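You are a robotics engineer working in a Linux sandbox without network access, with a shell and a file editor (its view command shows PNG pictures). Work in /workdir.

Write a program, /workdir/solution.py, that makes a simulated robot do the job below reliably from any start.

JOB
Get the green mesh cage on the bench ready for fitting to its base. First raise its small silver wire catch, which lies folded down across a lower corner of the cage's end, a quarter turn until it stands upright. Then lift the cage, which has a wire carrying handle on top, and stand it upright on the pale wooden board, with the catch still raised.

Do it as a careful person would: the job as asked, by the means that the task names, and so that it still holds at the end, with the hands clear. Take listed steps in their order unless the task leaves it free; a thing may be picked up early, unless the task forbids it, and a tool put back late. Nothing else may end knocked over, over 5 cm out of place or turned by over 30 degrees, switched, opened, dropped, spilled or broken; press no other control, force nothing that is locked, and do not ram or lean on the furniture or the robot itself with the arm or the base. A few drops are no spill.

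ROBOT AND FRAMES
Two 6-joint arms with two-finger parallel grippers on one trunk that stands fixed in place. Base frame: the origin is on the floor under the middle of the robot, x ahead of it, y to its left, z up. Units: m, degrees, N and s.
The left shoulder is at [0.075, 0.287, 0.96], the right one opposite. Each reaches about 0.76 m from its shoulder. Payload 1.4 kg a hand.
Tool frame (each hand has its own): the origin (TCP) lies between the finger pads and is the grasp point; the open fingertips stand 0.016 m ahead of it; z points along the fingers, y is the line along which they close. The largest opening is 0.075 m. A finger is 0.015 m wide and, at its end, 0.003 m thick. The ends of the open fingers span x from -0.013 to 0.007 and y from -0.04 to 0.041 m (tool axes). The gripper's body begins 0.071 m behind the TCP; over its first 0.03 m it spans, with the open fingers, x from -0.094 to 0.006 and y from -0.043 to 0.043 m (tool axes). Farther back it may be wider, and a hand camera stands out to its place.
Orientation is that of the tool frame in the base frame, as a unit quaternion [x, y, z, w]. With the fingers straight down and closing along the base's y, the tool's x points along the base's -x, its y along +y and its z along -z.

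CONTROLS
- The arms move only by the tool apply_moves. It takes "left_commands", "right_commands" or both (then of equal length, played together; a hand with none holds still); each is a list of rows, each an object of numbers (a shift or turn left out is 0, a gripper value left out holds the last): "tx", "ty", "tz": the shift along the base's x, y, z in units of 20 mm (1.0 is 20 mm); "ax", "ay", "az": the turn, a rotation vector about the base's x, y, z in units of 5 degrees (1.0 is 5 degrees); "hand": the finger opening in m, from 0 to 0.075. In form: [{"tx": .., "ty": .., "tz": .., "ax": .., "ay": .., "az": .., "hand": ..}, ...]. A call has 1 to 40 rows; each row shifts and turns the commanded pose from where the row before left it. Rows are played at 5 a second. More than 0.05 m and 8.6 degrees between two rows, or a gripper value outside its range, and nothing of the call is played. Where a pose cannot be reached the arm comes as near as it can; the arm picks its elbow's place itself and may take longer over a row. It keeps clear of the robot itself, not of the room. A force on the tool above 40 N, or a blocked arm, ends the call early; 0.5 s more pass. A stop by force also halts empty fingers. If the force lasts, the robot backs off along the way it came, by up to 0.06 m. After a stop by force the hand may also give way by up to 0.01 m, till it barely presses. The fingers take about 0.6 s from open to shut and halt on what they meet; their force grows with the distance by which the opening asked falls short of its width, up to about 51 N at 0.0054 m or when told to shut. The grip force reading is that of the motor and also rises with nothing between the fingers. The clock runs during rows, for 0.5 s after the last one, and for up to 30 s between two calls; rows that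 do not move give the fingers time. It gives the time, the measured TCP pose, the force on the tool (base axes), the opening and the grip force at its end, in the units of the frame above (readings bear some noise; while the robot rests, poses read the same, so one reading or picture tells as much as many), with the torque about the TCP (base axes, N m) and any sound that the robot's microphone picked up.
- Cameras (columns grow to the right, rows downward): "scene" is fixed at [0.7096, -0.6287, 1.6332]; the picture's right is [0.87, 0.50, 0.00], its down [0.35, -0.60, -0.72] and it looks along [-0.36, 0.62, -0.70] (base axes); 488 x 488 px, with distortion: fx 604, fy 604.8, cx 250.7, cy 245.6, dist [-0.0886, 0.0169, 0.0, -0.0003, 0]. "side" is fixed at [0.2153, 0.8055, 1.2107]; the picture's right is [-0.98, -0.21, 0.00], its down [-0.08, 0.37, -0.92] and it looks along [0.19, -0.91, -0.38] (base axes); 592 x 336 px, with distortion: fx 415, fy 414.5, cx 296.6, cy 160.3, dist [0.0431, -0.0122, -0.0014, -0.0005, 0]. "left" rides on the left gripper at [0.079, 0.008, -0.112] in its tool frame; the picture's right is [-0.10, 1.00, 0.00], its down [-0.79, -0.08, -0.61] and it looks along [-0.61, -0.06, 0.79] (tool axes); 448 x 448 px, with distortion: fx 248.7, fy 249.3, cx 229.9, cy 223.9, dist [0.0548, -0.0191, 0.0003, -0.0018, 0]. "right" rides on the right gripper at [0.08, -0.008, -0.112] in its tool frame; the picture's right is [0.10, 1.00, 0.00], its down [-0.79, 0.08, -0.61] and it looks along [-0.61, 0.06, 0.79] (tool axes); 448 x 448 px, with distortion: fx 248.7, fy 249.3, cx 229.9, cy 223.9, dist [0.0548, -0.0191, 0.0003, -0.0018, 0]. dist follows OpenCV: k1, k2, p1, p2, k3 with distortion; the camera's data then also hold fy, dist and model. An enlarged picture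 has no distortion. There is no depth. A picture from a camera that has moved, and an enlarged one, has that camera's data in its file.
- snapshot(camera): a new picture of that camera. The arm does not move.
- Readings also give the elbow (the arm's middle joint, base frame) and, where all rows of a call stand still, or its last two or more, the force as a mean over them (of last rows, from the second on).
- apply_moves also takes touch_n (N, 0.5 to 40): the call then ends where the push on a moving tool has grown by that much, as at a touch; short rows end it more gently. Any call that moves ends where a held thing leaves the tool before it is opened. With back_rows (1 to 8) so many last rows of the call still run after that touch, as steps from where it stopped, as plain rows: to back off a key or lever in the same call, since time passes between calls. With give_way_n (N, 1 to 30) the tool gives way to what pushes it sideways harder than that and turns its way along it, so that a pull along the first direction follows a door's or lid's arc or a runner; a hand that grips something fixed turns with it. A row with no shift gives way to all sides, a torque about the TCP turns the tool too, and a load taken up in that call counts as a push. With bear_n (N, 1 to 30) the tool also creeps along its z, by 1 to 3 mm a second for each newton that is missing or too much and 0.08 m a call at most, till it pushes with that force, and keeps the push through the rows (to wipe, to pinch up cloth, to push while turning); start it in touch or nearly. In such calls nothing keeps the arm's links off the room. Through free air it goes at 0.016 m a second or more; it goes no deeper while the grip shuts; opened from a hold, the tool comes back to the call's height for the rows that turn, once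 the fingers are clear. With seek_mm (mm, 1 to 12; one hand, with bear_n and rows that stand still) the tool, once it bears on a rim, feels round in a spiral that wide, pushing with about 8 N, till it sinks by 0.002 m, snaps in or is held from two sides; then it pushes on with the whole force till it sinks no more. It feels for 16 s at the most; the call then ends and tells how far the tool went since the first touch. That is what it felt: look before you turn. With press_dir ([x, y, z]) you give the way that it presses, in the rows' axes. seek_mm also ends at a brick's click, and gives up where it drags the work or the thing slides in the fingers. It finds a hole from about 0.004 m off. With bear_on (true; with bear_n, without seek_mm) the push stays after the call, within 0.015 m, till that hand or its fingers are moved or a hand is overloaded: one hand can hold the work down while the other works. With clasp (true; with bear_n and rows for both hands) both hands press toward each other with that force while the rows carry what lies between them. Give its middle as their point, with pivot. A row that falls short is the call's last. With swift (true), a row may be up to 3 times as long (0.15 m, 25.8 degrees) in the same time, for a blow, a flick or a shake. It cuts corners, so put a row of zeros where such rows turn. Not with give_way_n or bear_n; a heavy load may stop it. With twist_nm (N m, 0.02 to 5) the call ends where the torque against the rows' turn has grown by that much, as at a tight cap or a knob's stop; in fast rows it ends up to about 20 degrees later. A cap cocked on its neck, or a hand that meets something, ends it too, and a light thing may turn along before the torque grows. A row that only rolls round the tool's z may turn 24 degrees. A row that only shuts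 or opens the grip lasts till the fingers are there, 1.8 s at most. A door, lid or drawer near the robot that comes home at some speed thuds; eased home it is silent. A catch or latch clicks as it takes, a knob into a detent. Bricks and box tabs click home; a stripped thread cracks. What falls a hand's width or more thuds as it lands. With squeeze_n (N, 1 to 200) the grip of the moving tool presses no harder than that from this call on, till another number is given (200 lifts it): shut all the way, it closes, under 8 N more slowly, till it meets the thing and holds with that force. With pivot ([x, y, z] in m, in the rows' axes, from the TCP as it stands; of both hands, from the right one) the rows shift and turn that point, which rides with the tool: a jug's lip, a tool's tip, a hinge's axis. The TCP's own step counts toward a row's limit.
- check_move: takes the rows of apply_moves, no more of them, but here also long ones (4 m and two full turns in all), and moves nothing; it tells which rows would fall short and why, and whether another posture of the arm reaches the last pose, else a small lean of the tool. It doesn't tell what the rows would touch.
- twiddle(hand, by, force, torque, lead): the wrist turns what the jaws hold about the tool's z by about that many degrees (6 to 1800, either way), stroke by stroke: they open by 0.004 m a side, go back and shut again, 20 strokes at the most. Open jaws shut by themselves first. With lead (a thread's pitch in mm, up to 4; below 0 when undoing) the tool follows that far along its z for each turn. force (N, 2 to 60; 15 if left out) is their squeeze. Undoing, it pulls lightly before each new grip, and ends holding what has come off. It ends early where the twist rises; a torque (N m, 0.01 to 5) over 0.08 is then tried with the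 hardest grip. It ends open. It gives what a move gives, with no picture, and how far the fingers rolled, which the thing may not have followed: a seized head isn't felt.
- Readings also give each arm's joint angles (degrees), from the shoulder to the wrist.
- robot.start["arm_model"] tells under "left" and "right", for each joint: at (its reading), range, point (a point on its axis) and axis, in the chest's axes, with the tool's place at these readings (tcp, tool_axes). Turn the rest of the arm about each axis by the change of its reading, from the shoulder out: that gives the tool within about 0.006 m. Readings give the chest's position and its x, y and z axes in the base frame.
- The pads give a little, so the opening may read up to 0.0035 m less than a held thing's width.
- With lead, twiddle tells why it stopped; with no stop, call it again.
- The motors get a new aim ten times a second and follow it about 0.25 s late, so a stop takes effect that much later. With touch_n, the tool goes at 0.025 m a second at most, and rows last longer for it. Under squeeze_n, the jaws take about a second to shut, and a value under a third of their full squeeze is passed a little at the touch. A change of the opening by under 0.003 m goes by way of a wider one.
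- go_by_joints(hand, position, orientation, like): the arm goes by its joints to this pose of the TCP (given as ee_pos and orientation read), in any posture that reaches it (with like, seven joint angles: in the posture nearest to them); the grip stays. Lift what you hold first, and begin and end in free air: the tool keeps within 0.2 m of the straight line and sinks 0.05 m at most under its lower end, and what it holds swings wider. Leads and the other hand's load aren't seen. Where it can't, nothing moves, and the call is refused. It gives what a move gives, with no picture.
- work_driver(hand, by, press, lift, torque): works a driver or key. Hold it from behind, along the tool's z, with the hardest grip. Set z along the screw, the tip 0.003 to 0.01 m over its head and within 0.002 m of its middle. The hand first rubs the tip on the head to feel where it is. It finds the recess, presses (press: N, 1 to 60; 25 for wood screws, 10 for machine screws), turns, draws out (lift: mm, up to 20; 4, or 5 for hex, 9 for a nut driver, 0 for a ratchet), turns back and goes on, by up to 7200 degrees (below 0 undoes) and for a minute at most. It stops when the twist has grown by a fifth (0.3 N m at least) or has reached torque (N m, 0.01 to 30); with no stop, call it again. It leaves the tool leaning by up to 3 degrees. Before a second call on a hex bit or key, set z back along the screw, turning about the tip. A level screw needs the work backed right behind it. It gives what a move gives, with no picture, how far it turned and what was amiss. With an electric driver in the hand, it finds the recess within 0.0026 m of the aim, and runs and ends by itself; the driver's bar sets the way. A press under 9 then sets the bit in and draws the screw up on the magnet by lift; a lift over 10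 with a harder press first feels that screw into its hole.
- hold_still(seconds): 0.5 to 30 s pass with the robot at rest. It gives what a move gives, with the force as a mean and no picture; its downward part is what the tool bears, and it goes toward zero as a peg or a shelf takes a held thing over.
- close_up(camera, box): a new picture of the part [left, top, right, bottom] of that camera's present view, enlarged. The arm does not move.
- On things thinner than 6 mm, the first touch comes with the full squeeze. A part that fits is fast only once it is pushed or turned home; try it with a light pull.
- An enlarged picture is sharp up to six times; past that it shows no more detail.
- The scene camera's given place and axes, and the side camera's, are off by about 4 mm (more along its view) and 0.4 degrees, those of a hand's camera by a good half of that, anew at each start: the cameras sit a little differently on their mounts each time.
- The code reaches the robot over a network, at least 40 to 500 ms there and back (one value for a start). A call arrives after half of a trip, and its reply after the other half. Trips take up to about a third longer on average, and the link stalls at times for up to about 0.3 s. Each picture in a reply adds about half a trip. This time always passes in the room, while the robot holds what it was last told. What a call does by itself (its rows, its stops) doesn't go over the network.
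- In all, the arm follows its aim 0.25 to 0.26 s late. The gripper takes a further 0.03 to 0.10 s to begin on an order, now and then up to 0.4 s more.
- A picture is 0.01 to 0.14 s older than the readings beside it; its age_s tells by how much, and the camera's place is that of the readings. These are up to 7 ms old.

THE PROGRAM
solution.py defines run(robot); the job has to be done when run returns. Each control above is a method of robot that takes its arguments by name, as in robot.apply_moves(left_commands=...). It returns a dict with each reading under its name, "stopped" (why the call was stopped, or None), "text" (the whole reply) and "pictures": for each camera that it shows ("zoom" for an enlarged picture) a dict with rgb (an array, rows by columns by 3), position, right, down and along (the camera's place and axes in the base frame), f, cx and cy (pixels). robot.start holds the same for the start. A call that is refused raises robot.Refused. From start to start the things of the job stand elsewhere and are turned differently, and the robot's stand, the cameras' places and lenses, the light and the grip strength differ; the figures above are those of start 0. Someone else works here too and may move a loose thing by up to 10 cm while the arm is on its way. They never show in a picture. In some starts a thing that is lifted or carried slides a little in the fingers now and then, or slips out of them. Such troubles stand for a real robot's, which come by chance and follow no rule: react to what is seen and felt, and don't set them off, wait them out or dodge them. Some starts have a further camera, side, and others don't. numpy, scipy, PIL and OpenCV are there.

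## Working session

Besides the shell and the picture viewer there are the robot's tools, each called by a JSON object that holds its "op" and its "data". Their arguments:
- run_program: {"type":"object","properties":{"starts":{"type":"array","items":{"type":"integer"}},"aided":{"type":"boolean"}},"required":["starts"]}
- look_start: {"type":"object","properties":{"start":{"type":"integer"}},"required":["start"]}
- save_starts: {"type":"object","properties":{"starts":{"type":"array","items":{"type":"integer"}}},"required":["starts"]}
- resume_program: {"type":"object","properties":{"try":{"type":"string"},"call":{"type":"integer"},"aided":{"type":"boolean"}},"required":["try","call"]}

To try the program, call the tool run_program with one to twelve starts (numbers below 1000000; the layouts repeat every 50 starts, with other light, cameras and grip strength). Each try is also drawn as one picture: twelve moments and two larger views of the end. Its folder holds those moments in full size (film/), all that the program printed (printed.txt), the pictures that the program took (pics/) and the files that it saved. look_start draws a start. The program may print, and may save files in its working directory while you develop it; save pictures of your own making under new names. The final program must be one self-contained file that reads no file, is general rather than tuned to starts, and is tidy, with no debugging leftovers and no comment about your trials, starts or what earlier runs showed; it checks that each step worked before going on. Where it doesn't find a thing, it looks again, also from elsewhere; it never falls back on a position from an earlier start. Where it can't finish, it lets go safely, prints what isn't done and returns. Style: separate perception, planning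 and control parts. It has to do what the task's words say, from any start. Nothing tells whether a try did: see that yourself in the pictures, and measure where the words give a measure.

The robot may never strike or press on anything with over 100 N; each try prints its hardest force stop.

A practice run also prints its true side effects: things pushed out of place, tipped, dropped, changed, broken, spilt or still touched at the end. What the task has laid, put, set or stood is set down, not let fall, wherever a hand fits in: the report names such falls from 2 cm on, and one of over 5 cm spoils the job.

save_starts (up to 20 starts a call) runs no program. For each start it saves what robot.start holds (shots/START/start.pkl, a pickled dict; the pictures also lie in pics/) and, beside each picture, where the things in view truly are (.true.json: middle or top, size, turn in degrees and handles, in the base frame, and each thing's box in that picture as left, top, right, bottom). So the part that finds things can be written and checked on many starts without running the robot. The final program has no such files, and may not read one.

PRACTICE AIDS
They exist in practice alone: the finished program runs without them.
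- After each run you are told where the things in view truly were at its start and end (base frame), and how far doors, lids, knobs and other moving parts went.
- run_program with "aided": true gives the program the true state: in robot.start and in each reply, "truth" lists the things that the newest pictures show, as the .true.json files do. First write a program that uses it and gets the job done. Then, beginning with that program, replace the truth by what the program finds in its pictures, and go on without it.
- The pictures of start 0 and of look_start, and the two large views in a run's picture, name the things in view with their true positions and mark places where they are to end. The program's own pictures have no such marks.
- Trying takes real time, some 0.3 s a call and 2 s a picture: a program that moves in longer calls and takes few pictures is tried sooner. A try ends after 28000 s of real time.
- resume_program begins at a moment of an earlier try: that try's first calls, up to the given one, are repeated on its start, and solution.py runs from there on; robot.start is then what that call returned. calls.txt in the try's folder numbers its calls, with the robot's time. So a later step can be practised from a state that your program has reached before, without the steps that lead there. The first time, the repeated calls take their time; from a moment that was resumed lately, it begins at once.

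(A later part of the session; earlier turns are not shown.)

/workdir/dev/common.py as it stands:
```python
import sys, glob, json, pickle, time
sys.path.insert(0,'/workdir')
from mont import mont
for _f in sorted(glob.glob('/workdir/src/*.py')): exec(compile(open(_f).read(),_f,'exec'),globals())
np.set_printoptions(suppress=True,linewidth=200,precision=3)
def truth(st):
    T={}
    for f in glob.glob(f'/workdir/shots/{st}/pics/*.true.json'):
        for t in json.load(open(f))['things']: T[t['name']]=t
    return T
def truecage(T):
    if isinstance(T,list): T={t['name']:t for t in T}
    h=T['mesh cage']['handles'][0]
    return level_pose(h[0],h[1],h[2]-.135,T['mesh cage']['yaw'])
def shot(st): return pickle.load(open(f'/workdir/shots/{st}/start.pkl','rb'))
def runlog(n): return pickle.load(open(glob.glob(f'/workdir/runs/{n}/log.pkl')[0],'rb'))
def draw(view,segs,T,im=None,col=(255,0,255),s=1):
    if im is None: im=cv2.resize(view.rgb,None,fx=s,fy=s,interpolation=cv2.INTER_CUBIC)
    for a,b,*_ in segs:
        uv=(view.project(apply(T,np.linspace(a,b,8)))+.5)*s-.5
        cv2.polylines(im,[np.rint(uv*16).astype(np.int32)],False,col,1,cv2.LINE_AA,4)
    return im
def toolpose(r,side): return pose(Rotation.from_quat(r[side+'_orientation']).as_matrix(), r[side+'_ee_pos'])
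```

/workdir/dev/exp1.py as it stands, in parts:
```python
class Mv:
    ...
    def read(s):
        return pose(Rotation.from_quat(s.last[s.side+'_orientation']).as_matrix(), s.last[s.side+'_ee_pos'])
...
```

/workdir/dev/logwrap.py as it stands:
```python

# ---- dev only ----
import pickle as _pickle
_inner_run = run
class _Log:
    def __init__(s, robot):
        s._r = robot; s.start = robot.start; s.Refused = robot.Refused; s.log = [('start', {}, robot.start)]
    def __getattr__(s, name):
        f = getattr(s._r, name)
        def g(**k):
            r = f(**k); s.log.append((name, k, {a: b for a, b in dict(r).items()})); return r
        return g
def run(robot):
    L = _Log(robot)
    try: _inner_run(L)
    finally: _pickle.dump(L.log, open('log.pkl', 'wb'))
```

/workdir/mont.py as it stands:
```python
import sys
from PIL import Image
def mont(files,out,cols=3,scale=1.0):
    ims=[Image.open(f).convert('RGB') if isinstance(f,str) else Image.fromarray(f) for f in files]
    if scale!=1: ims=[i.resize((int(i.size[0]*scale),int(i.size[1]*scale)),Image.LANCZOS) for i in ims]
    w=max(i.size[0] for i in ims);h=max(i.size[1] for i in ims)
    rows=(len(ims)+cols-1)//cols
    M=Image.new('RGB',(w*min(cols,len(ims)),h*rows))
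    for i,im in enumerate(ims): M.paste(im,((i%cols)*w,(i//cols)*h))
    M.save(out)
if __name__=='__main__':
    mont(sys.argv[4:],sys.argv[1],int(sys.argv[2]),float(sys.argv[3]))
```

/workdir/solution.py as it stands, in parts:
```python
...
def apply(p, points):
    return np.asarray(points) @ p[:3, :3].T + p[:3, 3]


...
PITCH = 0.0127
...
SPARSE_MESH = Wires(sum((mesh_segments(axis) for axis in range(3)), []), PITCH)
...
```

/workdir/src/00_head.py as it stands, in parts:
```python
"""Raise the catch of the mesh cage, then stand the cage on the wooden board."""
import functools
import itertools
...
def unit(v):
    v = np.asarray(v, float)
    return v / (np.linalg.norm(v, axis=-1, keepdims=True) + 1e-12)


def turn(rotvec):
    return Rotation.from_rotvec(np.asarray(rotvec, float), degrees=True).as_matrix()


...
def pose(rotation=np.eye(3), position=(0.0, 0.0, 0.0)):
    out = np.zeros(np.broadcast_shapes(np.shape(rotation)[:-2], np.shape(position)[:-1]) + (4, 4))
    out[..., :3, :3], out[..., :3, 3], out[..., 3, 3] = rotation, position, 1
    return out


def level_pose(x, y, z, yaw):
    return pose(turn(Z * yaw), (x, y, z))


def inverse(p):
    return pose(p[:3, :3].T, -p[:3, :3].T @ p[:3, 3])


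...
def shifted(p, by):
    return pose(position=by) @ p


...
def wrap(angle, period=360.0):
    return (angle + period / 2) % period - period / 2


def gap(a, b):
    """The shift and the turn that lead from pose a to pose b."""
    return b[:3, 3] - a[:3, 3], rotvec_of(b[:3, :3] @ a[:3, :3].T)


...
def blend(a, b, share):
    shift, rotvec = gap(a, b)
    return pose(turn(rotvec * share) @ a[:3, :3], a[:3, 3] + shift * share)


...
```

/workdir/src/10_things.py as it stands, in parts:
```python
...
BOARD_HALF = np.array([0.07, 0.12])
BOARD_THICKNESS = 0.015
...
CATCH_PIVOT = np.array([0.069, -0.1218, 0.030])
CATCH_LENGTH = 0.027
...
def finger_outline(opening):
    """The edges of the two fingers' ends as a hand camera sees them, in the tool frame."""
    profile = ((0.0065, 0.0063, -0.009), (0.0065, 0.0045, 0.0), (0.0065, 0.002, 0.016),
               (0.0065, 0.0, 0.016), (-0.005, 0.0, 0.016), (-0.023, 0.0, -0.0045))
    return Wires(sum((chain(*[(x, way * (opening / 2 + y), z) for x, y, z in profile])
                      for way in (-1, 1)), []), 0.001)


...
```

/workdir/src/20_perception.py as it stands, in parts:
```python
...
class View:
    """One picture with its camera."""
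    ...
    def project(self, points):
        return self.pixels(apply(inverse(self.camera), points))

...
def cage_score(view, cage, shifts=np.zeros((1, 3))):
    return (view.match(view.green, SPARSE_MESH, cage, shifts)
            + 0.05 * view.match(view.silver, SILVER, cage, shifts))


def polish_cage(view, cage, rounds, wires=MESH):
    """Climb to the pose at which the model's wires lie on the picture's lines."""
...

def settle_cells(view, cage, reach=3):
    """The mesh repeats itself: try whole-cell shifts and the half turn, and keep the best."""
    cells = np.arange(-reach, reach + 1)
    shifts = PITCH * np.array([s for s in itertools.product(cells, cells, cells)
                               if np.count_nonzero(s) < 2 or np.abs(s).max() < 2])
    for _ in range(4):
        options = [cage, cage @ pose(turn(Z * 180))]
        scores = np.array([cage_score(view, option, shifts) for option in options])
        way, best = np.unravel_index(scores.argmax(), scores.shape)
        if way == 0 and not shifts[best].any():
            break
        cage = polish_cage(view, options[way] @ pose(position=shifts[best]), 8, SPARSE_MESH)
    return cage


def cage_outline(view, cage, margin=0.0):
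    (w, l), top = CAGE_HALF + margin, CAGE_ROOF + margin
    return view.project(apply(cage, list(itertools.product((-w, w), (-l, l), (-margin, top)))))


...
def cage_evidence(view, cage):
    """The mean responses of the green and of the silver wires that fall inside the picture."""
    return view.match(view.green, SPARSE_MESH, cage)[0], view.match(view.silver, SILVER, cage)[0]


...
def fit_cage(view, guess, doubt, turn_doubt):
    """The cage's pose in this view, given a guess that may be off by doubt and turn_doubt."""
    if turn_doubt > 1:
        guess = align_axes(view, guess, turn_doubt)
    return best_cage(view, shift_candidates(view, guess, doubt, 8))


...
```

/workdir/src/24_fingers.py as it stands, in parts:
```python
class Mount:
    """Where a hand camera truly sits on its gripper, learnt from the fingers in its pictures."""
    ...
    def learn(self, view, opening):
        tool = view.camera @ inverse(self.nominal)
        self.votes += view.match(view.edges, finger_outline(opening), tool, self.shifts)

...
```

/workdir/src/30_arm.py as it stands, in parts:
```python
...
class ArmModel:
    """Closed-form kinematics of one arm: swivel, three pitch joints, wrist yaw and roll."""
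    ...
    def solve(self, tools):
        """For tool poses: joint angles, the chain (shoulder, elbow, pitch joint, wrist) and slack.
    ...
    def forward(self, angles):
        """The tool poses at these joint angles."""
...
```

View /workdir/pics/a.png

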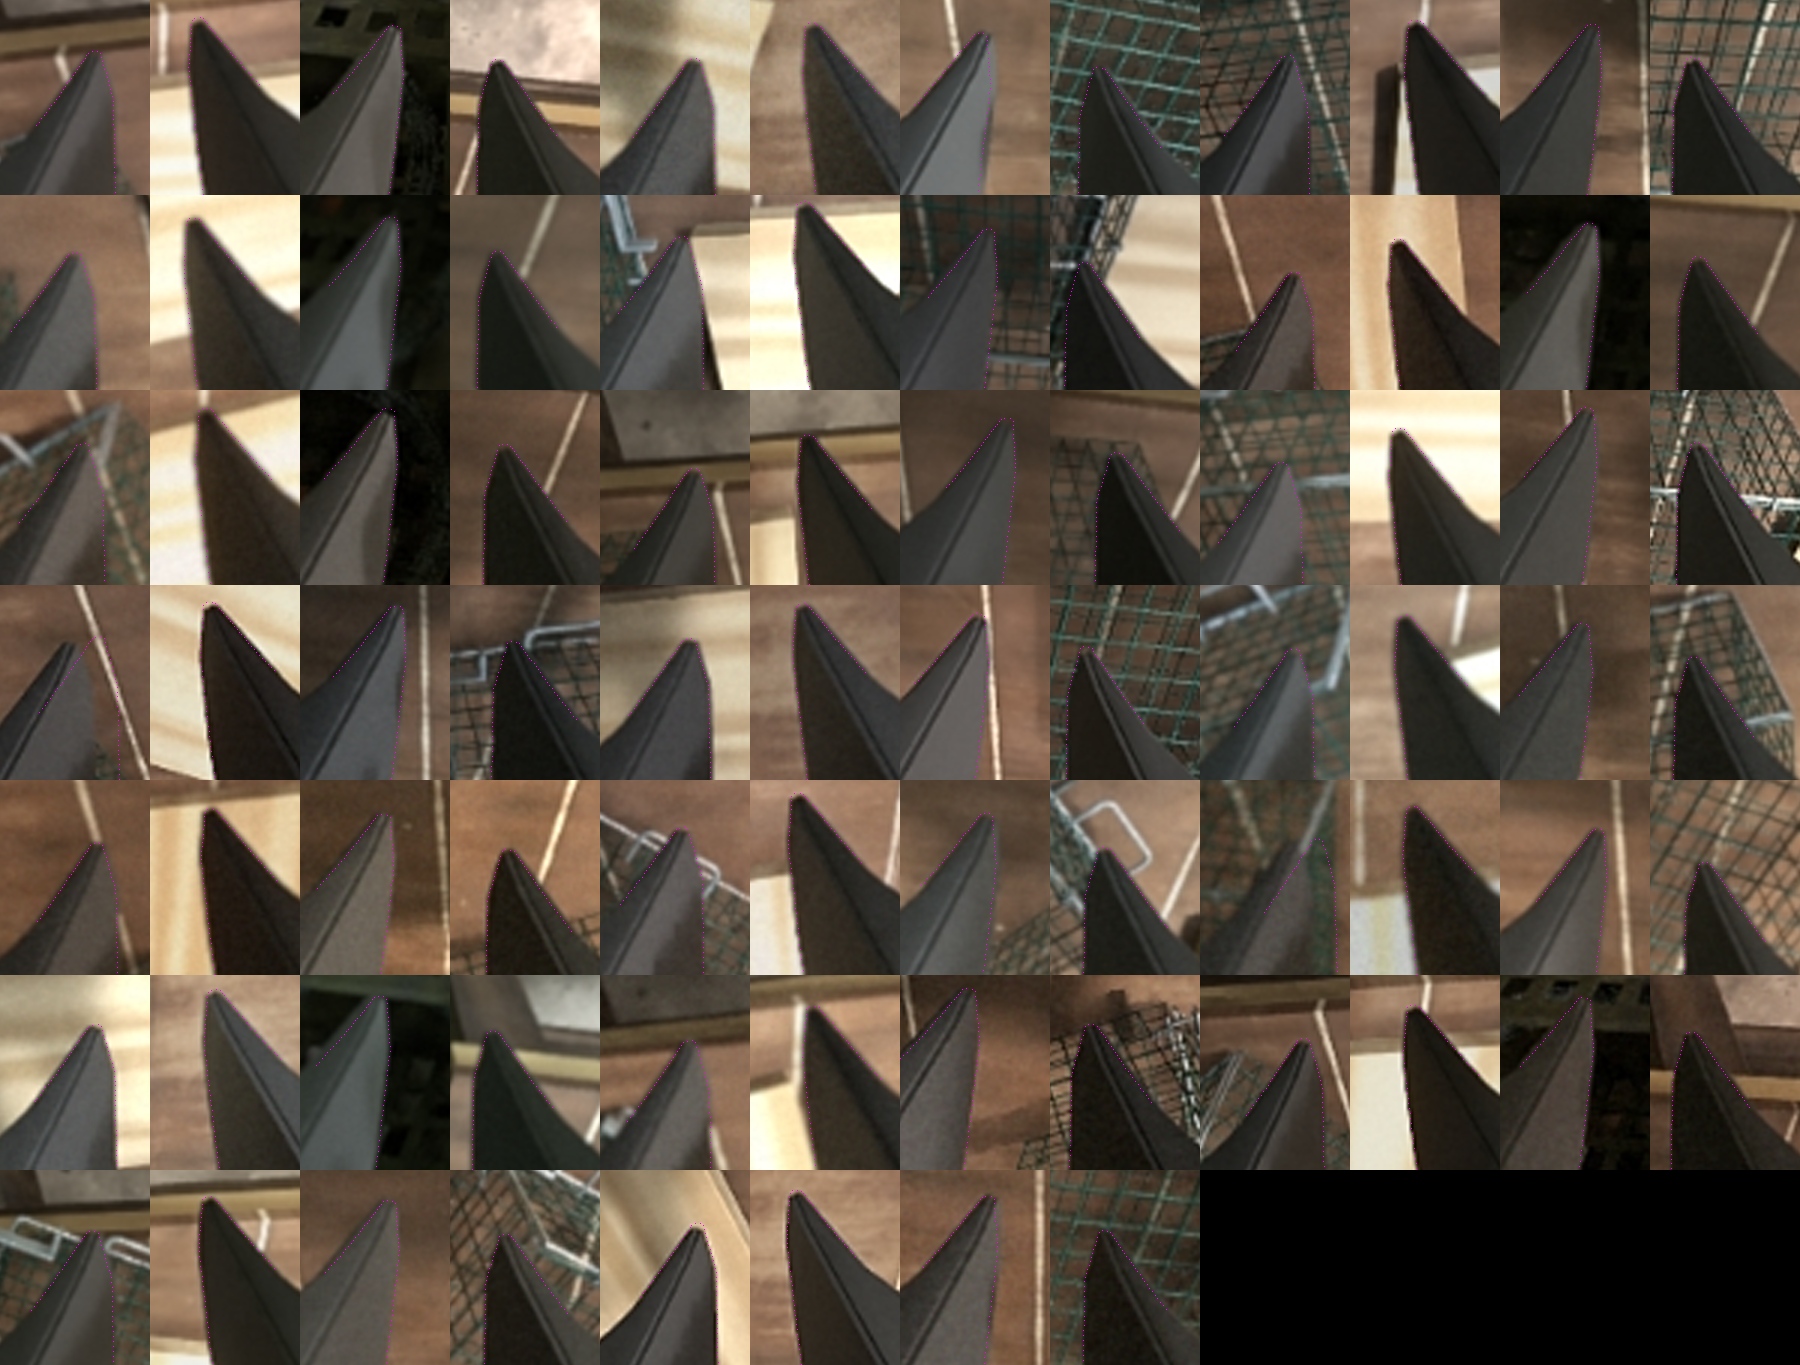

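```bash
cd /workdir; sed -i 's/way \* (opening \/ 2 + y), z) for x, y, z in profile/way * (opening \/ 2 + 0.0004 + y), z) for x, y, z in profile/' src/10_things.py
cat > src/35_room.py <<'E'
def hand_spheres(opening):
    """Spheres (x, y, z, radius) that cover the gripper and its camera, in the tool frame."""
    spheres = []
    for z, low, thick in ((0.016, -0.005, 0.002), (0.008, -0.012, 0.0035), (0.0, -0.019, 0.005),
                          (-0.009, -0.027, 0.0065), (-0.022, -0.041, 0.012), (-0.035, -0.055, 0.018),
                          (-0.044, -0.075, 0.022), (-0.052, -0.094, 0.024)):
        spheres += [(x, way * (opening / 2 + thick), z, 0) for way in (-1, 1)
                    for x in np.linspace(low, 0.0065, 2 if z >= 0 else 3)]
    spheres += [(x, y, z, 0) for x in (-0.094, -0.044, 0.0065) for y in (-0.046, 0, 0.046)
                for z in (-0.062, -0.09)]
    spheres += [(-0.044, 0, z, 0.032) for z in (-0.12, -0.16)]
    spheres += [(0.089, 0, -0.122, 0.02), (0.055, 0, -0.122, 0.012), (0.025, 0, -0.122, 0.012)]
    return np.array(spheres)


class Box:
    def __init__(self, frame, low, high):
        self.into = inverse(frame @ pose(position=np.add(low, high) / 2))
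        self.half = np.subtract(high, low) / 2

    def distance(self, points):
        flat = self.into[:3, :3] @ points.reshape(-1, 3).T + self.into[:3, 3:]
        beyond = np.abs(flat) - self.half[:, None]
        outside = np.sqrt((np.maximum(beyond, 0) ** 2).sum(0))
        return (outside + np.minimum(beyond.max(0), 0)).reshape(points.shape[:-1])


STAND = [Box(pose(), (-0.1, -0.43, 0.8), (0.165, 0.43, 0.9)),
         Box(pose(), (-0.08, -0.04, 0.8), (0.0, 0.04, 2.0))]


def cage_boxes(cage):
    """The cage's body, its pull, its handle and the surface that it stands on."""
    return [Box(cage, (-0.065, -0.119, 0), (0.065, 0.115, 0.1035)),
            Box(cage, (-0.021, -0.14, 0.024), (0.021, -0.118, 0.027)),
            Box(cage, (-0.002, -0.041, 0.1), (0.002, 0.041, 0.136)),
            Box(cage, (-1, -1, -1), (1, 1, 0))]


def board_box(board):
    return Box(board, (*-BOARD_HALF, -BOARD_THICKNESS), (*BOARD_HALF, 0))


def hand_room(tools, boxes, opening):
    """The room to spare between the hand and the boxes; parts far from the fingertips need more."""
    spheres = hand_spheres(opening)
    points = spheres[:, :3] @ np.swapaxes(tools[..., :3, :3], -1, -2) + tools[..., None, :3, 3]
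    needed = spheres[:, 3] + 0.003 + 0.04 * np.linalg.norm(spheres[:, :3], axis=1)
    return (np.min([box.distance(points) for box in boxes], 0) - needed).min(-1)


def arm_room(chains, boxes):
    """The room to spare between forearm and wrist and the boxes."""
    shares = np.array([(0, 0.5, 0.5, 0), (0, 0.25, 0.75, 0), (0, 0, 1, 0), (0, 0, 0, 1)])
    return np.min([box.distance(shares @ chains) for box in boxes], 0).min(-1) - 0.065


def plan_transit(model, start, goal, boxes, opening):
    """Tool poses along a smooth path in the joints that gives the boxes a wide berth, or None."""
    ends = np.array([start, goal])
    first, last = model.solve(ends)[0]
    spare = np.minimum(hand_room(ends, boxes, opening), 0.035) - 0.003
    low, high = np.minimum(model.limits[:, 0] + 6, np.minimum(first, last)), np.maximum(
        model.limits[:, 1] - 6, np.maximum(first, last))

    def joints(bulge, count):
        share = np.linspace(0, 1, count)[:, None]
        return np.clip(first + share * (last - first) + 4 * share * (1 - share) * bulge, low, high)

    random = np.random.default_rng(0)
    for size in (0, 3, 6, 10, 15, 20, 30, 45):
        bulges = random.normal(size=(24 if size else 1, 1, 6)) * size
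        tools = model.forward(joints(bulges, 24))
        away = np.linalg.norm(tools[..., None, :3, 3] - ends[:, :3, 3], axis=-1)
        wanted = np.minimum((spare + 0.15 * away).min(-1), 0.04)
        room = np.minimum(hand_room(tools, boxes, opening) - wanted,
                          arm_room(model.solve(tools)[1], boxes) + 0.01).min(-1)
        if room.max() >= 0:
            return list(model.forward(joints(bulges[room.argmax()], 200)))
    return None


E
cat > src/40_strokes.py <<'E'
RAISED = 92.0
PINCH_OPENING = 0.02
TAB_IN_TOOL = np.array([0.0, 0.0, 0.0095])
FINGERTIP_CORNERS = np.array([(-0.005, 0, 0.016), (0.0065, 0, 0.016)])


@dataclasses.dataclass(frozen=True)
class Pinch:
    """A way to hold the tab of the catch: by its faces (skew 0) or by its edges (skew near -90).

    The hand twists with the catch, as a push sideways would slide the light cage along."""
    skew: float
    pitch: float
    camera_below: bool

    @property
    def by_faces(self):
        return self.skew == 0

    def tool(self, angles):
        """The tool's poses in the cage's frame with the catch at these angles."""
        rotation = turn(-X * self.pitch) @ turn(Y * 180 * self.camera_below) @ np.column_stack([Z, X, Y])
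        rotation = turn(Y * self.skew) @ rotation
        position = -X * CATCH_LENGTH - rotation @ TAB_IN_TOOL
        position[1] = -0.0035 - (FINGERTIP_CORNERS @ rotation[1]).max()
        return pose(turn(np.multiply.outer(angles, Y)), CATCH_PIVOT) @ pose(rotation, position)


PINCHES = [Pinch(skew, pitch, pitch < 45) for skew in (0, -102, -90, -78)
           for pitch in (25, 32, 39, 52, 60, 70, 80)]
Stroke = collections.namedtuple("Stroke", "side pinch end")


@functools.lru_cache
def pinch_table(angle):
    """Angles on the way up; for each pinch the poses on and before the tab, and their room."""
    angles = np.linspace(angle, RAISED, max(2, round((RAISED - angle) / 5) + 1))
    tools = np.array([pinch.tool(angles) for pinch in PINCHES])
    tools = np.stack([tools, shifted(tools, -0.025 * Y)], 2)
    return angles, tools, hand_room(tools, cage_boxes(pose()), PINCH_OPENING).min(-1)


def plan_strokes(models, cages, boxes, angle, least_slack):
    """The cost and the strokes that best raise the catch from this angle; (inf, []) if none do.

    cages holds the cage's pose as each arm knows it."""
    angles, tools, room = pinch_table(angle)
    strain = {}
    for side, cage in cages.items():
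        _, chains, slack = models[side].solve(cage @ tools)
        slack = slack.min(-1)
        free = (room > 0) & (slack > least_slack)
        if free.any():
            free[free] = np.minimum(hand_room(cage @ tools[free], boxes, PINCH_OPENING),
                                    arm_room(chains[free], boxes + cage_boxes(cage))).min(-1) > 0
        strain[side] = np.where(free, 8 / np.clip(slack, 1, 25) + 0.2 * (room < 0.002), np.inf)
    askew = np.array([abs(wrap(pinch.skew, 90)) / 40 for pinch in PINCHES])
    best = {len(angles) - 1: [(0.0, [])]}
    for begin in reversed(range(len(angles) - 1)):
        best[begin] = []
        for side in cages:
            worst = np.maximum.accumulate(strain[side][:, begin:], 1) + askew[:, None] + 1
            best[begin].append(min(
                ((worst[:, end - begin].min() + cost + bool(rest and rest[0].side != side),
                  [Stroke(side, PINCHES[worst[:, end - begin].argmin()], angles[end])] + rest)
                 for end in range(begin + 1, len(angles)) for cost, rest in best[end]),
                key=lambda plan: plan[0]))
    cost, strokes = min(best[0], key=lambda plan: plan[0])
    return cost, strokes if np.isfinite(cost) else []


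def plan_standoff(model, tool, way, boxes, opening):
    """A pose back along way from the tool's that has room for the errors of an unchecked move."""
    aside = unit(np.cross(way, Z))
    shifts = np.array([back * way + up * Z + side * aside for back in (0.025, 0.04, 0.055)
                       for up in (0, 0.02, 0.04, 0.06) for side in (-0.025, 0, 0.025)])
    tools = shifted(tool, shifts)
    merit = (np.minimum(hand_room(tools, boxes, opening), 0.035) - 0.1 * np.linalg.norm(shifts, axis=1)
             + 0.01 * np.minimum(model.slack(tools) - 4, 0))
    return tools[merit.argmax()]


def rest_pose(model):
    """The arm drawn in and swung out to its own side."""
    return model.forward(np.array([-70.0, 0.0, 90.0, 75.0, 90.0, 0.0]))


E
cat > src/60_control.py <<'E'
# ======================================================================================
# Control
# ======================================================================================

class Setback(Exception):
    """A step did not work out; the job is taken up again from a fresh look."""


class Arm:
    """One arm. Moves are sent as steps from where it is read to be, which takes up its sag."""

    def __init__(self, robot, side):
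        self.robot, self.side = robot, side
        self.model = ArmModel(robot.start, side)
        self.note(robot.start)
        view = View(robot.start["pictures"][side])
        self.mount = Mount(inverse(self.tool) @ view.camera)
        self.mount.learn(view, self.opening)

    def note(self, reply):
        self.tool = pose(Rotation.from_quat(reply[self.side + "_orientation"]).as_matrix(),
                         reply[self.side + "_ee_pos"])
        self.opening = reply[self.side + "_opening"]

    def play(self, rows, **options):
        for first in range(0, len(rows), 40):
            reply = self.robot.apply_moves(**{self.side + "_commands": rows[first:first + 40]}, **options)
            self.note(reply)
            if reply["stopped"]:
                raise Setback(f"the {self.side} arm stopped: {reply['stopped']}")

    def follow(self, path, step, step_turn):
        """Move through the poses, by at most step and step_turn a row, easing in and out."""
        path = [self.tool] + list(path)
        effort = np.cumsum([0] + [max(np.divide(distance(a, b), (step, step_turn))) + 1e-9
                                  for a, b in zip(path, path[1:])])
        count = int(effort[-1]) + 2
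        strides = np.r_[0.5, np.ones(count - 2), 0.5]
        places = np.interp(np.cumsum(strides) / strides.sum() * effort[-1], effort, np.arange(len(path)))
        rows, last = [], self.tool
        for place in places:
            index = min(int(place), len(path) - 2)
            here = blend(path[index], path[index + 1], place - index)
            shift, rotvec = gap(last, here)
            rows.append(dict(zip(("tx", "ty", "tz", "ax", "ay", "az"), map(float, (*shift / 0.02, *rotvec / 5)))))
            last = here
        self.play(rows + [{}])

    def move(self, tool, step=0.008):
        self.follow([tool], step, 4)

    def travel(self, goal, boxes):
        path = plan_transit(self.model, self.tool, goal, boxes, self.opening)
        if path is None:
            raise Setback(f"the {self.side} arm has no free path")
        self.follow(path, 0.04, 8)

    def open(self, width):
        self.play([{"hand": width}, {}, {}])

    def shut(self, squeeze):
        self.play([{"hand": 0.0}, {}, {}], squeeze_n=squeeze)

    def look(self, learn=False):
        view = View(self.robot.snapshot(camera=self.side)["pictures"][self.side])
        if learn:
            self.mount.learn(view, self.opening)
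        view.camera = self.tool @ self.mount.pose
        return view


E
sed -i 's/^import functools/import collections\nimport dataclasses\nimport functools/' src/00_head.py
cat >> dev/common.py <<'E'
def trueboard(T):
    if isinstance(T,list): T={t['name']:t for t in T}
    b=T['cage base board']; return level_pose(*b['centre'][:2],.815,b['yaw']-90)
E
cat > dev/t.py <<'E'
exec(open('/workdir/dev/common.py').read())
s=shot(0); M={k:ArmModel(s,k) for k in ('left','right')}
for k,m in M.items():
    T=toolpose(s,k); print(distance(T,m.forward(m.solve(T)[0])),m.solve(T)[0],rest_pose(m)[:3,3],rest_pose(m)[:3,2])
for st in range(20):
    T=truth(st); C=truecage(T); B=trueboard(T); t=time.time()
    c,S=plan_strokes(M,{k:C for k in M},STAND+[board_box(B)],0.,7)
    print(st,round(c,2),[(x.side,x.pinch.skew,x.pinch.pitch,round(x.end)) for x in S],round(time.time()-t,2))
    if S:
        m=M[S[0].side]; bx=STAND+[board_box(B)]+cage_boxes(C); g=C@S[0].pinch.tool(0.)
        so=plan_standoff(m,g,-C[:3,1],bx,.02); t=time.time()
        p=plan_transit(m,rest_pose(m),so,bx,.02)
        print('    ',C[:3,:3].T@(so-g)[:3,3],hand_room(so,bx,.02).round(3),m.slack(so).round(),p is not None and m.slack(np.array(p)).min().round(),round(time.time()-t,2))
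E
python3 dev/t.py
```

```text
(np.float64(5.557638125230768e-13), np.float64(1.725715235842194e-12)) [42.254 13.601 80.961 85.053 89.575 42.026] [0.157 0.567 1.041] [ 0.089  0.243 -0.966]
(np.float64(5.89472507830613e-13), np.float64(1.6159600790278437e-12)) [-40.526   4.32   92.028  83.268  90.274 -40.527] [ 0.157 -0.568  1.041] [ 0.089 -0.243 -0.966]
0 2.7 [('right', 0, 39, 51), ('right', -90, 39, 92)] 0.07
     [ 0.025 -0.04   0.02 ] 0.035 21.0 13.0 0.01
1 3.48 [('right', 0, 52, 20), ('right', -78, 60, 92)] 0.02
     [-0.   -0.04  0.04] 0.042 32.0 13.0 0.01
2 3.75 [('right', 0, 52, 20), ('right', -90, 32, 92)] 0.01
     [-0.   -0.04  0.04] 0.042 30.0 13.0 0.01
3 inf [] 0.02
4 3.86 [('right', 0, 80, 51), ('left', -90, 39, 92)] 0.02
     [ 0.025 -0.04   0.04 ] 0.042 7.0 2.0 0.05
5 2.84 [('right', 0, 39, 51), ('right', -90, 39, 92)] 0.03
     [ 0.025 -0.025  0.02 ] 0.027 23.0 13.0 0.02
6 2.85 [('right', 0, 39, 51), ('right', -90, 39, 92)] 0.01
     [ 0.025 -0.025  0.02 ] 0.016 22.0 13.0 0.0
7 inf [] 0.01
8 inf [] 0.01
9 2.76 [('right', 0, 39, 51), ('right', -90, 39, 92)] 0.01
     [ 0.025 -0.04   0.02 ] 0.035 19.0 13.0 0.0
10 3.69 [('right', 0, 60, 20), ('right', -78, 60, 92)] 0.01
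     [ 0.025 -0.04   0.02 ] 0.038 31.0 13.0 0.0
11 inf [] 0.01
12 inf [] 0.01
13 4.26 [('left', 0, 39, 36), ('left', -90, 32, 77), ('left', -78, 25, 92)] 0.01
     [-0.025 -0.025  0.04 ] 0.027 48.0 13.0 0.06
14 inf [] 0.02
15 inf [] 0.02
16 2.64 [('left', 0, 39, 36), ('left', -90, 25, 92)] 0.02
     [ 0.025 -0.04   0.02 ] 0.035 52.0 13.0 0.04
17 2.78 [('right', 0, 39, 51), ('right', -90, 39, 92)] 0.02
     [ 0.025 -0.04   0.02 ] 0.035 30.0 13.0 0.01
18 inf [] 0.03
19 inf [] 0.03
```

```bash
cd /workdir; python3 - <<'E'
p=open('src/20_perception.py').read()
a=p.index("def settle_cells"); b=p.index("def cage_outline")
p=p[:a]+'''def settle_cells(view, cage, reach=3):
    """The mesh repeats itself: try shifts by whole cells and keep the best."""
    cells = np.arange(-reach, reach + 1)
    shifts = PITCH * np.array([s for s in itertools.product(cells, cells, cells)
                               if np.count_nonzero(s) < 2 or np.abs(s).max() < 2])
    for _ in range(4):
        shift = shifts[cage_score(view, cage, shifts).argmax()]
        if not shift.any():
            break
        cage = polish_cage(view, cage @ pose(position=shift), 8, SPARSE_MESH)
    return cage


'''+p[b:]
open('src/20_perception.py','w').write(p)
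E
cat > dev/run2.py <<'E'
def _things(r): return {t['name']:t for t in r['truth']}
def zoom(robot,cam,view,points,least=0):
    px=view.project(points); c=(px.min(0)+px.max(0))/2; h=max(np.ptp(px,axis=0).max()/2,least)
    h=min(h,min(view.width,view.height)/2-1); c=np.clip(c,h,[view.width-h,view.height-h])
    return robot.close_up(camera=cam,box=[int(a) for a in (*(c-h),*(c+h))])
def run(robot):
    T=_things(robot.start); h=T['mesh cage']['handles'][0]; b=T['cage base board']
    C=level_pose(h[0],h[1],.8,T['mesh cage']['yaw']); B=level_pose(*b['centre'][:2],.815,b['yaw']-90)
    arms={k:Arm(robot,k) for k in ('left','right')}; M={k:a.model for k,a in arms.items()}
    base=STAND+[board_box(B)]
    for a in arms.values(): a.travel(rest_pose(a.model),base+cage_boxes(C))
    sv=View(robot.snapshot(camera='scene')['pictures']['scene'])
    def shots(big):
        T=_things(robot.log[-1][2])
        if 'mesh cage' not in T: T=_things(robot.snapshot(camera='scene'))
        h=T['mesh cage']['handles'][0]; C=level_pose(h[0],h[1],.8,T['mesh cage']['yaw'])
        if big: zoom(robot,'scene',sv,apply(C,list(itertools.product((-.075,.075),(-.14,.14),(0,.12)))))
        zoom(robot,'scene',sv,apply(C,[[.04,-.12,.045]]),41)
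        return C
    C=shots(1)
    def tr(tag):
        r=robot.log[-1][2]; T=_things(r)
        if 'mesh cage' in T: print(' ',tag,'catch',T.get('green cage catch',{}).get('now'),'flap',T.get('green cage flap',{}).get('now'),T['mesh cage']['handles'][0],T['mesh cage']['yaw'],T['mesh cage']['tilt'])
        return T.get('green cage catch',{}).get('now')
    def look(a,doubt,td,learn=False):
        v=a.look(learn); F=fit_cage(v,cages[a.side],doubt,td); e=cage_evidence(v,F)[0]
        d=np.linalg.norm(apply(F,CATCH_PIVOT)-apply(cages[a.side],CATCH_PIVOT))
        print(f'[e{e:.2f} d{d*1e3:.0f} r{distance(F,cages[a.side])[1]:.1f}]',end='')
        assert e>.15
        cages[a.side]=F; return F
    cages={k:C for k in arms}; th=0.
    for n in range(4):
        for ls in (7,3):
            c,S=plan_strokes(M,cages,base,th,ls)
            if S: break
        print([(x.side,x.pinch.skew,x.pinch.pitch,round(x.end)) for x in S])
        if not S: break
        s=S[0]; a=arms[s.side]; C=cages[s.side]; g=s.pinch.tool(th); bx=base+cage_boxes(C)
        for o in arms.values():
            if o is not a and distance(o.tool,rest_pose(o.model))[0]>.05: o.travel(rest_pose(o.model),base+cage_boxes(cages[o.side]))
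        if a.opening>.05: a.look(True)
        a.open(PINCH_OPENING)
        a.travel(plan_standoff(a.model,C@g,-C[:3,1],bx,.02),bx)
        C=look(a,.03,7,True)
        for back,tol in ((.018,.005),(.006,.003),(0,.002)):
            for i in range(4):
                a.move(C@shifted(g,-Y*back),.008 if back>.01 else .004); C=look(a,.01,2,back>.01)
                e=gap(shifted(g,-Y*back),inverse(C)@a.tool)[0]; print(back,np.round(e*1e3,1))
                if np.abs(e).max()<tol: break
        tr('before'); a.shut(12); C=look(a,.012,3); print('open',a.opening); tr('pinched')
        held=inverse(C)@a.tool; by=s.end-th
        a.follow([shifted(C@pose(turn(Y*by*u),CATCH_PIVOT)@shifted(held,-CATCH_PIVOT),Z*.002*np.sin(np.pi*u)) for u in np.linspace(0,1,13)[1:]],.004,4)
        C=look(a,.015,4); print('open',a.opening,'twist',np.round(gap(held,inverse(C)@a.tool)[1],1)); tr('twisted')
        a.open(PINCH_OPENING); a.move(shifted(a.tool,-C[:3,1]*.025)); C=look(a,.012,3); th=tr('left')
        v=View(robot.log[-1][2]['pictures'][a.side]); zoom(robot,a.side,v,apply(C,[[.055,-.125,.04]]),80)
        shots(0)
        if th>85: break
    a.travel(rest_pose(a.model),base+cage_boxes(cages[a.side])); shots(1); tr('end')
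    print({k:np.round(a.mount.pose[:3,3]*1e3,1) for k,a in arms.items()})
E
cat src/*.py dev/run2.py dev/logwrap.py > solution.py
```

```text
(no output)
```

{"op": "run_program", "data": {"starts": [0,1,16], "aided": true}}

```text
start 0: the program ran to its end; ended at 74 s after 49 calls; force stops 0; side effects: none; picture: runs/010_start0/film.png
truly, at the start (base frame, m): green cage catch middle [0.431, -0.165, 0.83], turned to -0.0 degrees (shut 0.0, open 90.0); mesh cage middle [0.539, -0.091, 0.869], turned -77.0 degrees; cage base board middle [0.479, 0.251, 0.807], turned -89.0 degrees; green cage flap middle [0.425, -0.113, 0.852], turned to -0.0 degrees (shut 0.0, open 230.0)
truly, at the end (base frame, m): green cage catch middle [0.444, -0.177, 0.846], turned to 90.0 degrees (shut 0.0, open 90.0); mesh cage middle [0.549, -0.088, 0.869], turned -78.0 degrees; cage base board middle [0.479, 0.251, 0.807], turned -89.0 degrees
truly, parts that move: green cage catch turns from 0 (shut) to 90 (open) degrees: -0 at the start, -0 to 90 on the way, 90 at the end; green cage flap turns from 0 (shut) to 230 (open) degrees: -0 at the start, -0 to 0.4 on the way, -0 at the end
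[('right', 0, 39, 51), ('right', -90, 39, 92)]
[e0.24 d19 r4.7][e0.27 d4 r0.8]0.018 [1.  0.3 2.5]
[e0.26 d2 r0.4]0.006 [-2.1  1.   2. ]
[e0.25 d1 r0.1]0 [-2.4  0.5  1.6]
[e0.28 d0 r0.1]0 [0.4 1.  0.7]
  before catch -0.0 flap -0.0 [0.54, -0.087, 0.935] -77.0 0
[e0.17 d2 r0.1]open 0.0016
  pinched catch 0.1 flap 0.4 [0.54, -0.088, 0.935] -77.0 0
[e0.33 d3 r2.2]open 0.0013 twist [ 1.3 52.8  0.3]
  twisted catch 51.7 flap -0.0 [0.545, -0.084, 0.935] -78.0 0
[e0.32 d1 r0.2]  left catch 51.8 flap -0.0 [0.545, -0.084, 0.935] -78.0 0
[('right', -90, 39, 92)]
[e0.21 d13 r3.4][e0.24 d5 r0.5]0.018 [ 2.6 -1.2  1.6]
[e0.25 d2 r0.3]0.006 [-3.1 -2.   2.5]
[e0.24 d1 r0.2]0.006 [-0.7 -0.6 -0.6]
[e0.25 d0 r0.3]0 [0.8 0.4 0.2]
  before catch 51.8 flap -0.0 [0.545, -0.084, 0.935] -78.0 0
[e0.23 d0 r0.4]open 0.007
  pinched catch 52.4 flap 0.2 [0.545, -0.085, 0.935] -78.0 0
[e0.30 d12 r0.7]open 0.007 twist [ 1.9 39.4  0.9]
  twisted catch 90.0 flap -0.0 [0.551, -0.086, 0.936] -78.0 1
[e0.28 d2 r1.5]  left catch 90.0 flap -0.0 [0.551, -0.084, 0.935] -78.0 0
  end catch 90.0 flap None [0.551, -0.084, 0.935] -78.0 0
{'left': array([  79.7,    7.3, -116.6]), 'right': array([  80.6,   -8.3, -114.4])}

start 1: the program crashed; ended at 50 s after 29 calls; force stops 0; side effects: none; picture: runs/010_start1/film.png
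truly, at the start (base frame, m): green cage catch middle [0.444, -0.251, 0.83], turned to -0.0 degrees (shut 0.0, open 90.0); mesh cage middle [0.415, -0.124, 0.869], turned -9.0 degrees; cage base board middle [0.426, 0.234, 0.807], turned -107.0 degrees; green cage flap middle [0.394, -0.238, 0.852], turned to -0.0 degrees (shut 0.0, open 230.0); bottle cap middle [0.689, -0.331, 0.995], turned -70.0 degrees; water bottle middle [0.689, -0.331, 0.899], turned -70.0 degrees; wire frame middle [0.713, -0.331, 0.808], turned -92.0 degrees; wire frame middle [0.717, -0.33, 0.812], turned -92.0 degrees; wire frame middle [0.713, -0.327, 0.801], turned -91.0 degrees; wire frame middle [0.721, -0.327, 0.81], turned -84.0 degrees; wire frame middle [0.723, -0.322, 0.814], turned -84.0 degrees; wire frame middle [0.718, -0.332, 0.805], turned -91.0 degrees; wire frame middle [0.72, -0.32, 0.803], turned -84.0 degrees; wire frame middle [0.725, -0.328, 0.807], turned -84.0 degrees
truly, at the end (base frame, m): green cage catch middle [0.445, -0.251, 0.835], turned to 19.6 degrees (shut 0.0, open 90.0); mesh cage middle [0.415, -0.124, 0.869], turned -9.0 degrees; cage base board middle [0.426, 0.234, 0.807], turned -107.0 degrees; green cage flap middle [0.393, -0.237, 0.852], turned to -0.0 degrees (shut 0.0, open 230.0); wire frame middle [0.713, -0.331, 0.808], turned -92.0 degrees; wire frame middle [0.713, -0.327, 0.801], turned -91.0 degrees; wire frame middle [0.717, -0.33, 0.812], turned -92.0 degrees; wire frame middle [0.718, -0.332, 0.805], turned -91.0 degrees; wire frame middle [0.721, -0.327, 0.81], turned -84.0 degrees; wire frame middle [0.72, -0.32, 0.803], turned -84.0 degrees; wire frame middle [0.723, -0.322, 0.814], turned -84.0 degrees; wire frame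 middle [0.725, -0.328, 0.807], turned -84.0 degrees; water bottle middle [0.689, -0.331, 0.899], turned -70.0 degrees; bottle cap middle [0.689, -0.331, 0.995], turned -70.0 degrees; bent wire middle [0.771, -0.005, 0.805], turned -83.0 degrees
truly, parts that move: green cage catch turns from 0 (shut) to 90 (open) degrees: -0 at the start, -0 to 19.6 on the way, 19.6 at the end; green cage flap turns from 0 (shut) to 230 (open) degrees: -0 at the start, -0 to -0 on the way, -0 at the end
[('right', 0, 52, 20), ('right', -78, 60, 92)]
[e0.52 d11 r3.3][e0.46 d3 r0.2]0.018 [-2.2  1.8  0.7]
[e0.46 d1 r0.3]0.006 [-0.5  0.6 -0.9]
[e0.45 d0 r0.1]0 [-1.5 -0.4 -1.9]
  before catch -0.0 flap -0.0 [0.412, -0.121, 0.935] -9.0 0
[e0.42 d2 r0.3]open 0.001
  pinched catch 0.1 flap 0.0 [0.411, -0.121, 0.935] -9.0 0
[e0.39 d5 r0.7]open 0.001 twist [ 0.1 19.  -0.2]
  twisted catch 19.5 flap -0.0 [0.412, -0.121, 0.935] -9.0 0
[e0.35 d1 r0.2]  left catch 19.6 flap -0.0 [0.412, -0.121, 0.935] -9.0 0
[('right', -90, 32, 92)]
[e0.25 d17 r2.1][e0.07 d14 r2.8]Traceback (most recent call last):
  File "<frozen runpy>", line 203, in _run_module_as_main
  File "<frozen runpy>", line 88, in _run_code
  File "solution.py", line 875, in run
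    try: _inner_run(L)
         ~~~~~~~~~~^^^
  File "solution.py", line 848, in run
    a.move(C@shifted(g,-Y*back),.008 if back>.01 else .004); C=look(a,.01,2,back>.01)
                                                               ~~~~^^^^^^^^^^^^^^^^^^
  File "solution.py", line 830, in look
    assert e>.15
           ^^^^^
AssertionError

start 16: the program crashed; ended at 52 s after 35 calls; force stops 0; side effects: none; picture: runs/010_start16/film.png
truly, at the start (base frame, m): green cage catch middle [0.41, -0.08, 0.83], turned to -0.0 degrees (shut 0.0, open 90.0); mesh cage middle [0.505, -0.17, 0.869], turned -155.0 degrees; cage base board middle [0.542, 0.101, 0.807], turned -167.0 degrees; green cage flap middle [0.459, -0.063, 0.852], turned to -0.0 degrees (shut 0.0, open 230.0); bottle cap middle [0.739, -0.331, 0.995], turned -70.0 degrees; water bottle middle [0.739, -0.331, 0.899], turned -70.0 degrees
truly, at the end (base frame, m): green cage catch middle [0.407, -0.086, 0.839], turned to 35.2 degrees (shut 0.0, open 90.0); mesh cage middle [0.505, -0.174, 0.869], turned -155.0 degrees; cage base board middle [0.542, 0.101, 0.807], turned -167.0 degrees; green cage flap middle [0.459, -0.067, 0.852], turned to -0.0 degrees (shut 0.0, open 230.0); bent wire middle [0.821, -0.005, 0.805], turned -83.0 degrees; wire frame middle [0.763, -0.331, 0.808], turned -92.0 degrees; wire frame middle [0.763, -0.327, 0.801], turned -91.0 degrees; wire frame middle [0.767, -0.33, 0.812], turned -92.0 degrees; wire frame middle [0.768, -0.332, 0.805], turned -91.0 degrees; wire frame middle [0.77, -0.32, 0.803], turned -84.0 degrees; wire frame middle [0.771, -0.327, 0.81], turned -84.0 degrees; wire frame middle [0.773, -0.322, 0.814],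 turned -84.0 degrees; wire frame middle [0.775, -0.328, 0.807], turned -84.0 degrees; water bottle middle [0.739, -0.331, 0.899], turned -70.0 degrees
truly, parts that move: green cage catch turns from 0 (shut) to 90 (open) degrees: -0 at the start, -0 to 35.2 on the way, 35.2 at the end; green cage flap turns from 0 (shut) to 230 (open) degrees: -0 at the start, -0 to 0.5 on the way, -0 at the end
[('left', 0, 39, 36), ('left', -90, 25, 92)]
[e0.31 d12 r2.1][e0.26 d2 r0.8]0.018 [ 5.  -5.3 -5.3]
[e0.26 d0 r0.3]0.018 [0.  1.8 1.2]
[e0.26 d3 r0.7]0.006 [-5.5 -0.8  3.1]
[e0.27 d1 r0.4]0.006 [-2.2 -0.6 -1.1]
[e0.29 d1 r0.2]0 [1.3 0.8 1.1]
  before catch -0.0 flap -0.0 [0.509, -0.17, 0.935] -155.0 0
[e0.29 d3 r0.6]open 0.0014
  pinched catch 0.4 flap 0.5 [0.508, -0.171, 0.935] -155.0 0
[e0.34 d3 r1.1]open 0.0014 twist [-0.6 35.3 -0.1]
  twisted catch 35.2 flap -0.0 [0.509, -0.174, 0.935] -155.0 0
[e0.31 d3 r0.5]  left catch 35.2 flap -0.0 [0.509, -0.174, 0.935] -155.0 0
[('left', -90, 25, 92)]
[e0.31 d4 r2.1][e0.16 d4 r0.7]0.018 [ 2.1 -0.9 -0.1]
[e0.12 d2 r0.7]Traceback (most recent call last):
  File "<frozen runpy>", line 203, in _run_module_as_main
  File "<frozen runpy>", line 88, in _run_code
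  File "solution.py", line 875, in run
    try: _inner_run(L)
         ~~~~~~~~~~^^^
  File "solution.py", line 848, in run
    a.move(C@shifted(g,-Y*back),.008 if back>.01 else .004); C=look(a,.01,2,back>.01)
                                                               ~~~~^^^^^^^^^^^^^^^^^^
  File "solution.py", line 830, in look
    assert e>.15
           ^^^^^
AssertionError
```

```bash
cd /workdir; cat > dev/t.py <<'E'
exec(open('/workdir/dev/common.py').read())
ims=[]
for n,side,idx in (('010_start1','right',(1,4,6,-2,-1)),('010_start16','left',(1,-3,-1))):
    P=[r['pictures'][side]['rgb'] for nm,k,r in runlog(n) if nm=='snapshot' and side in r['pictures']]
    ims+=[P[i] for i in idx]
mont(ims,'pics/a.png',4)
E
python3 dev/t.py
```

```text
(no output)
```

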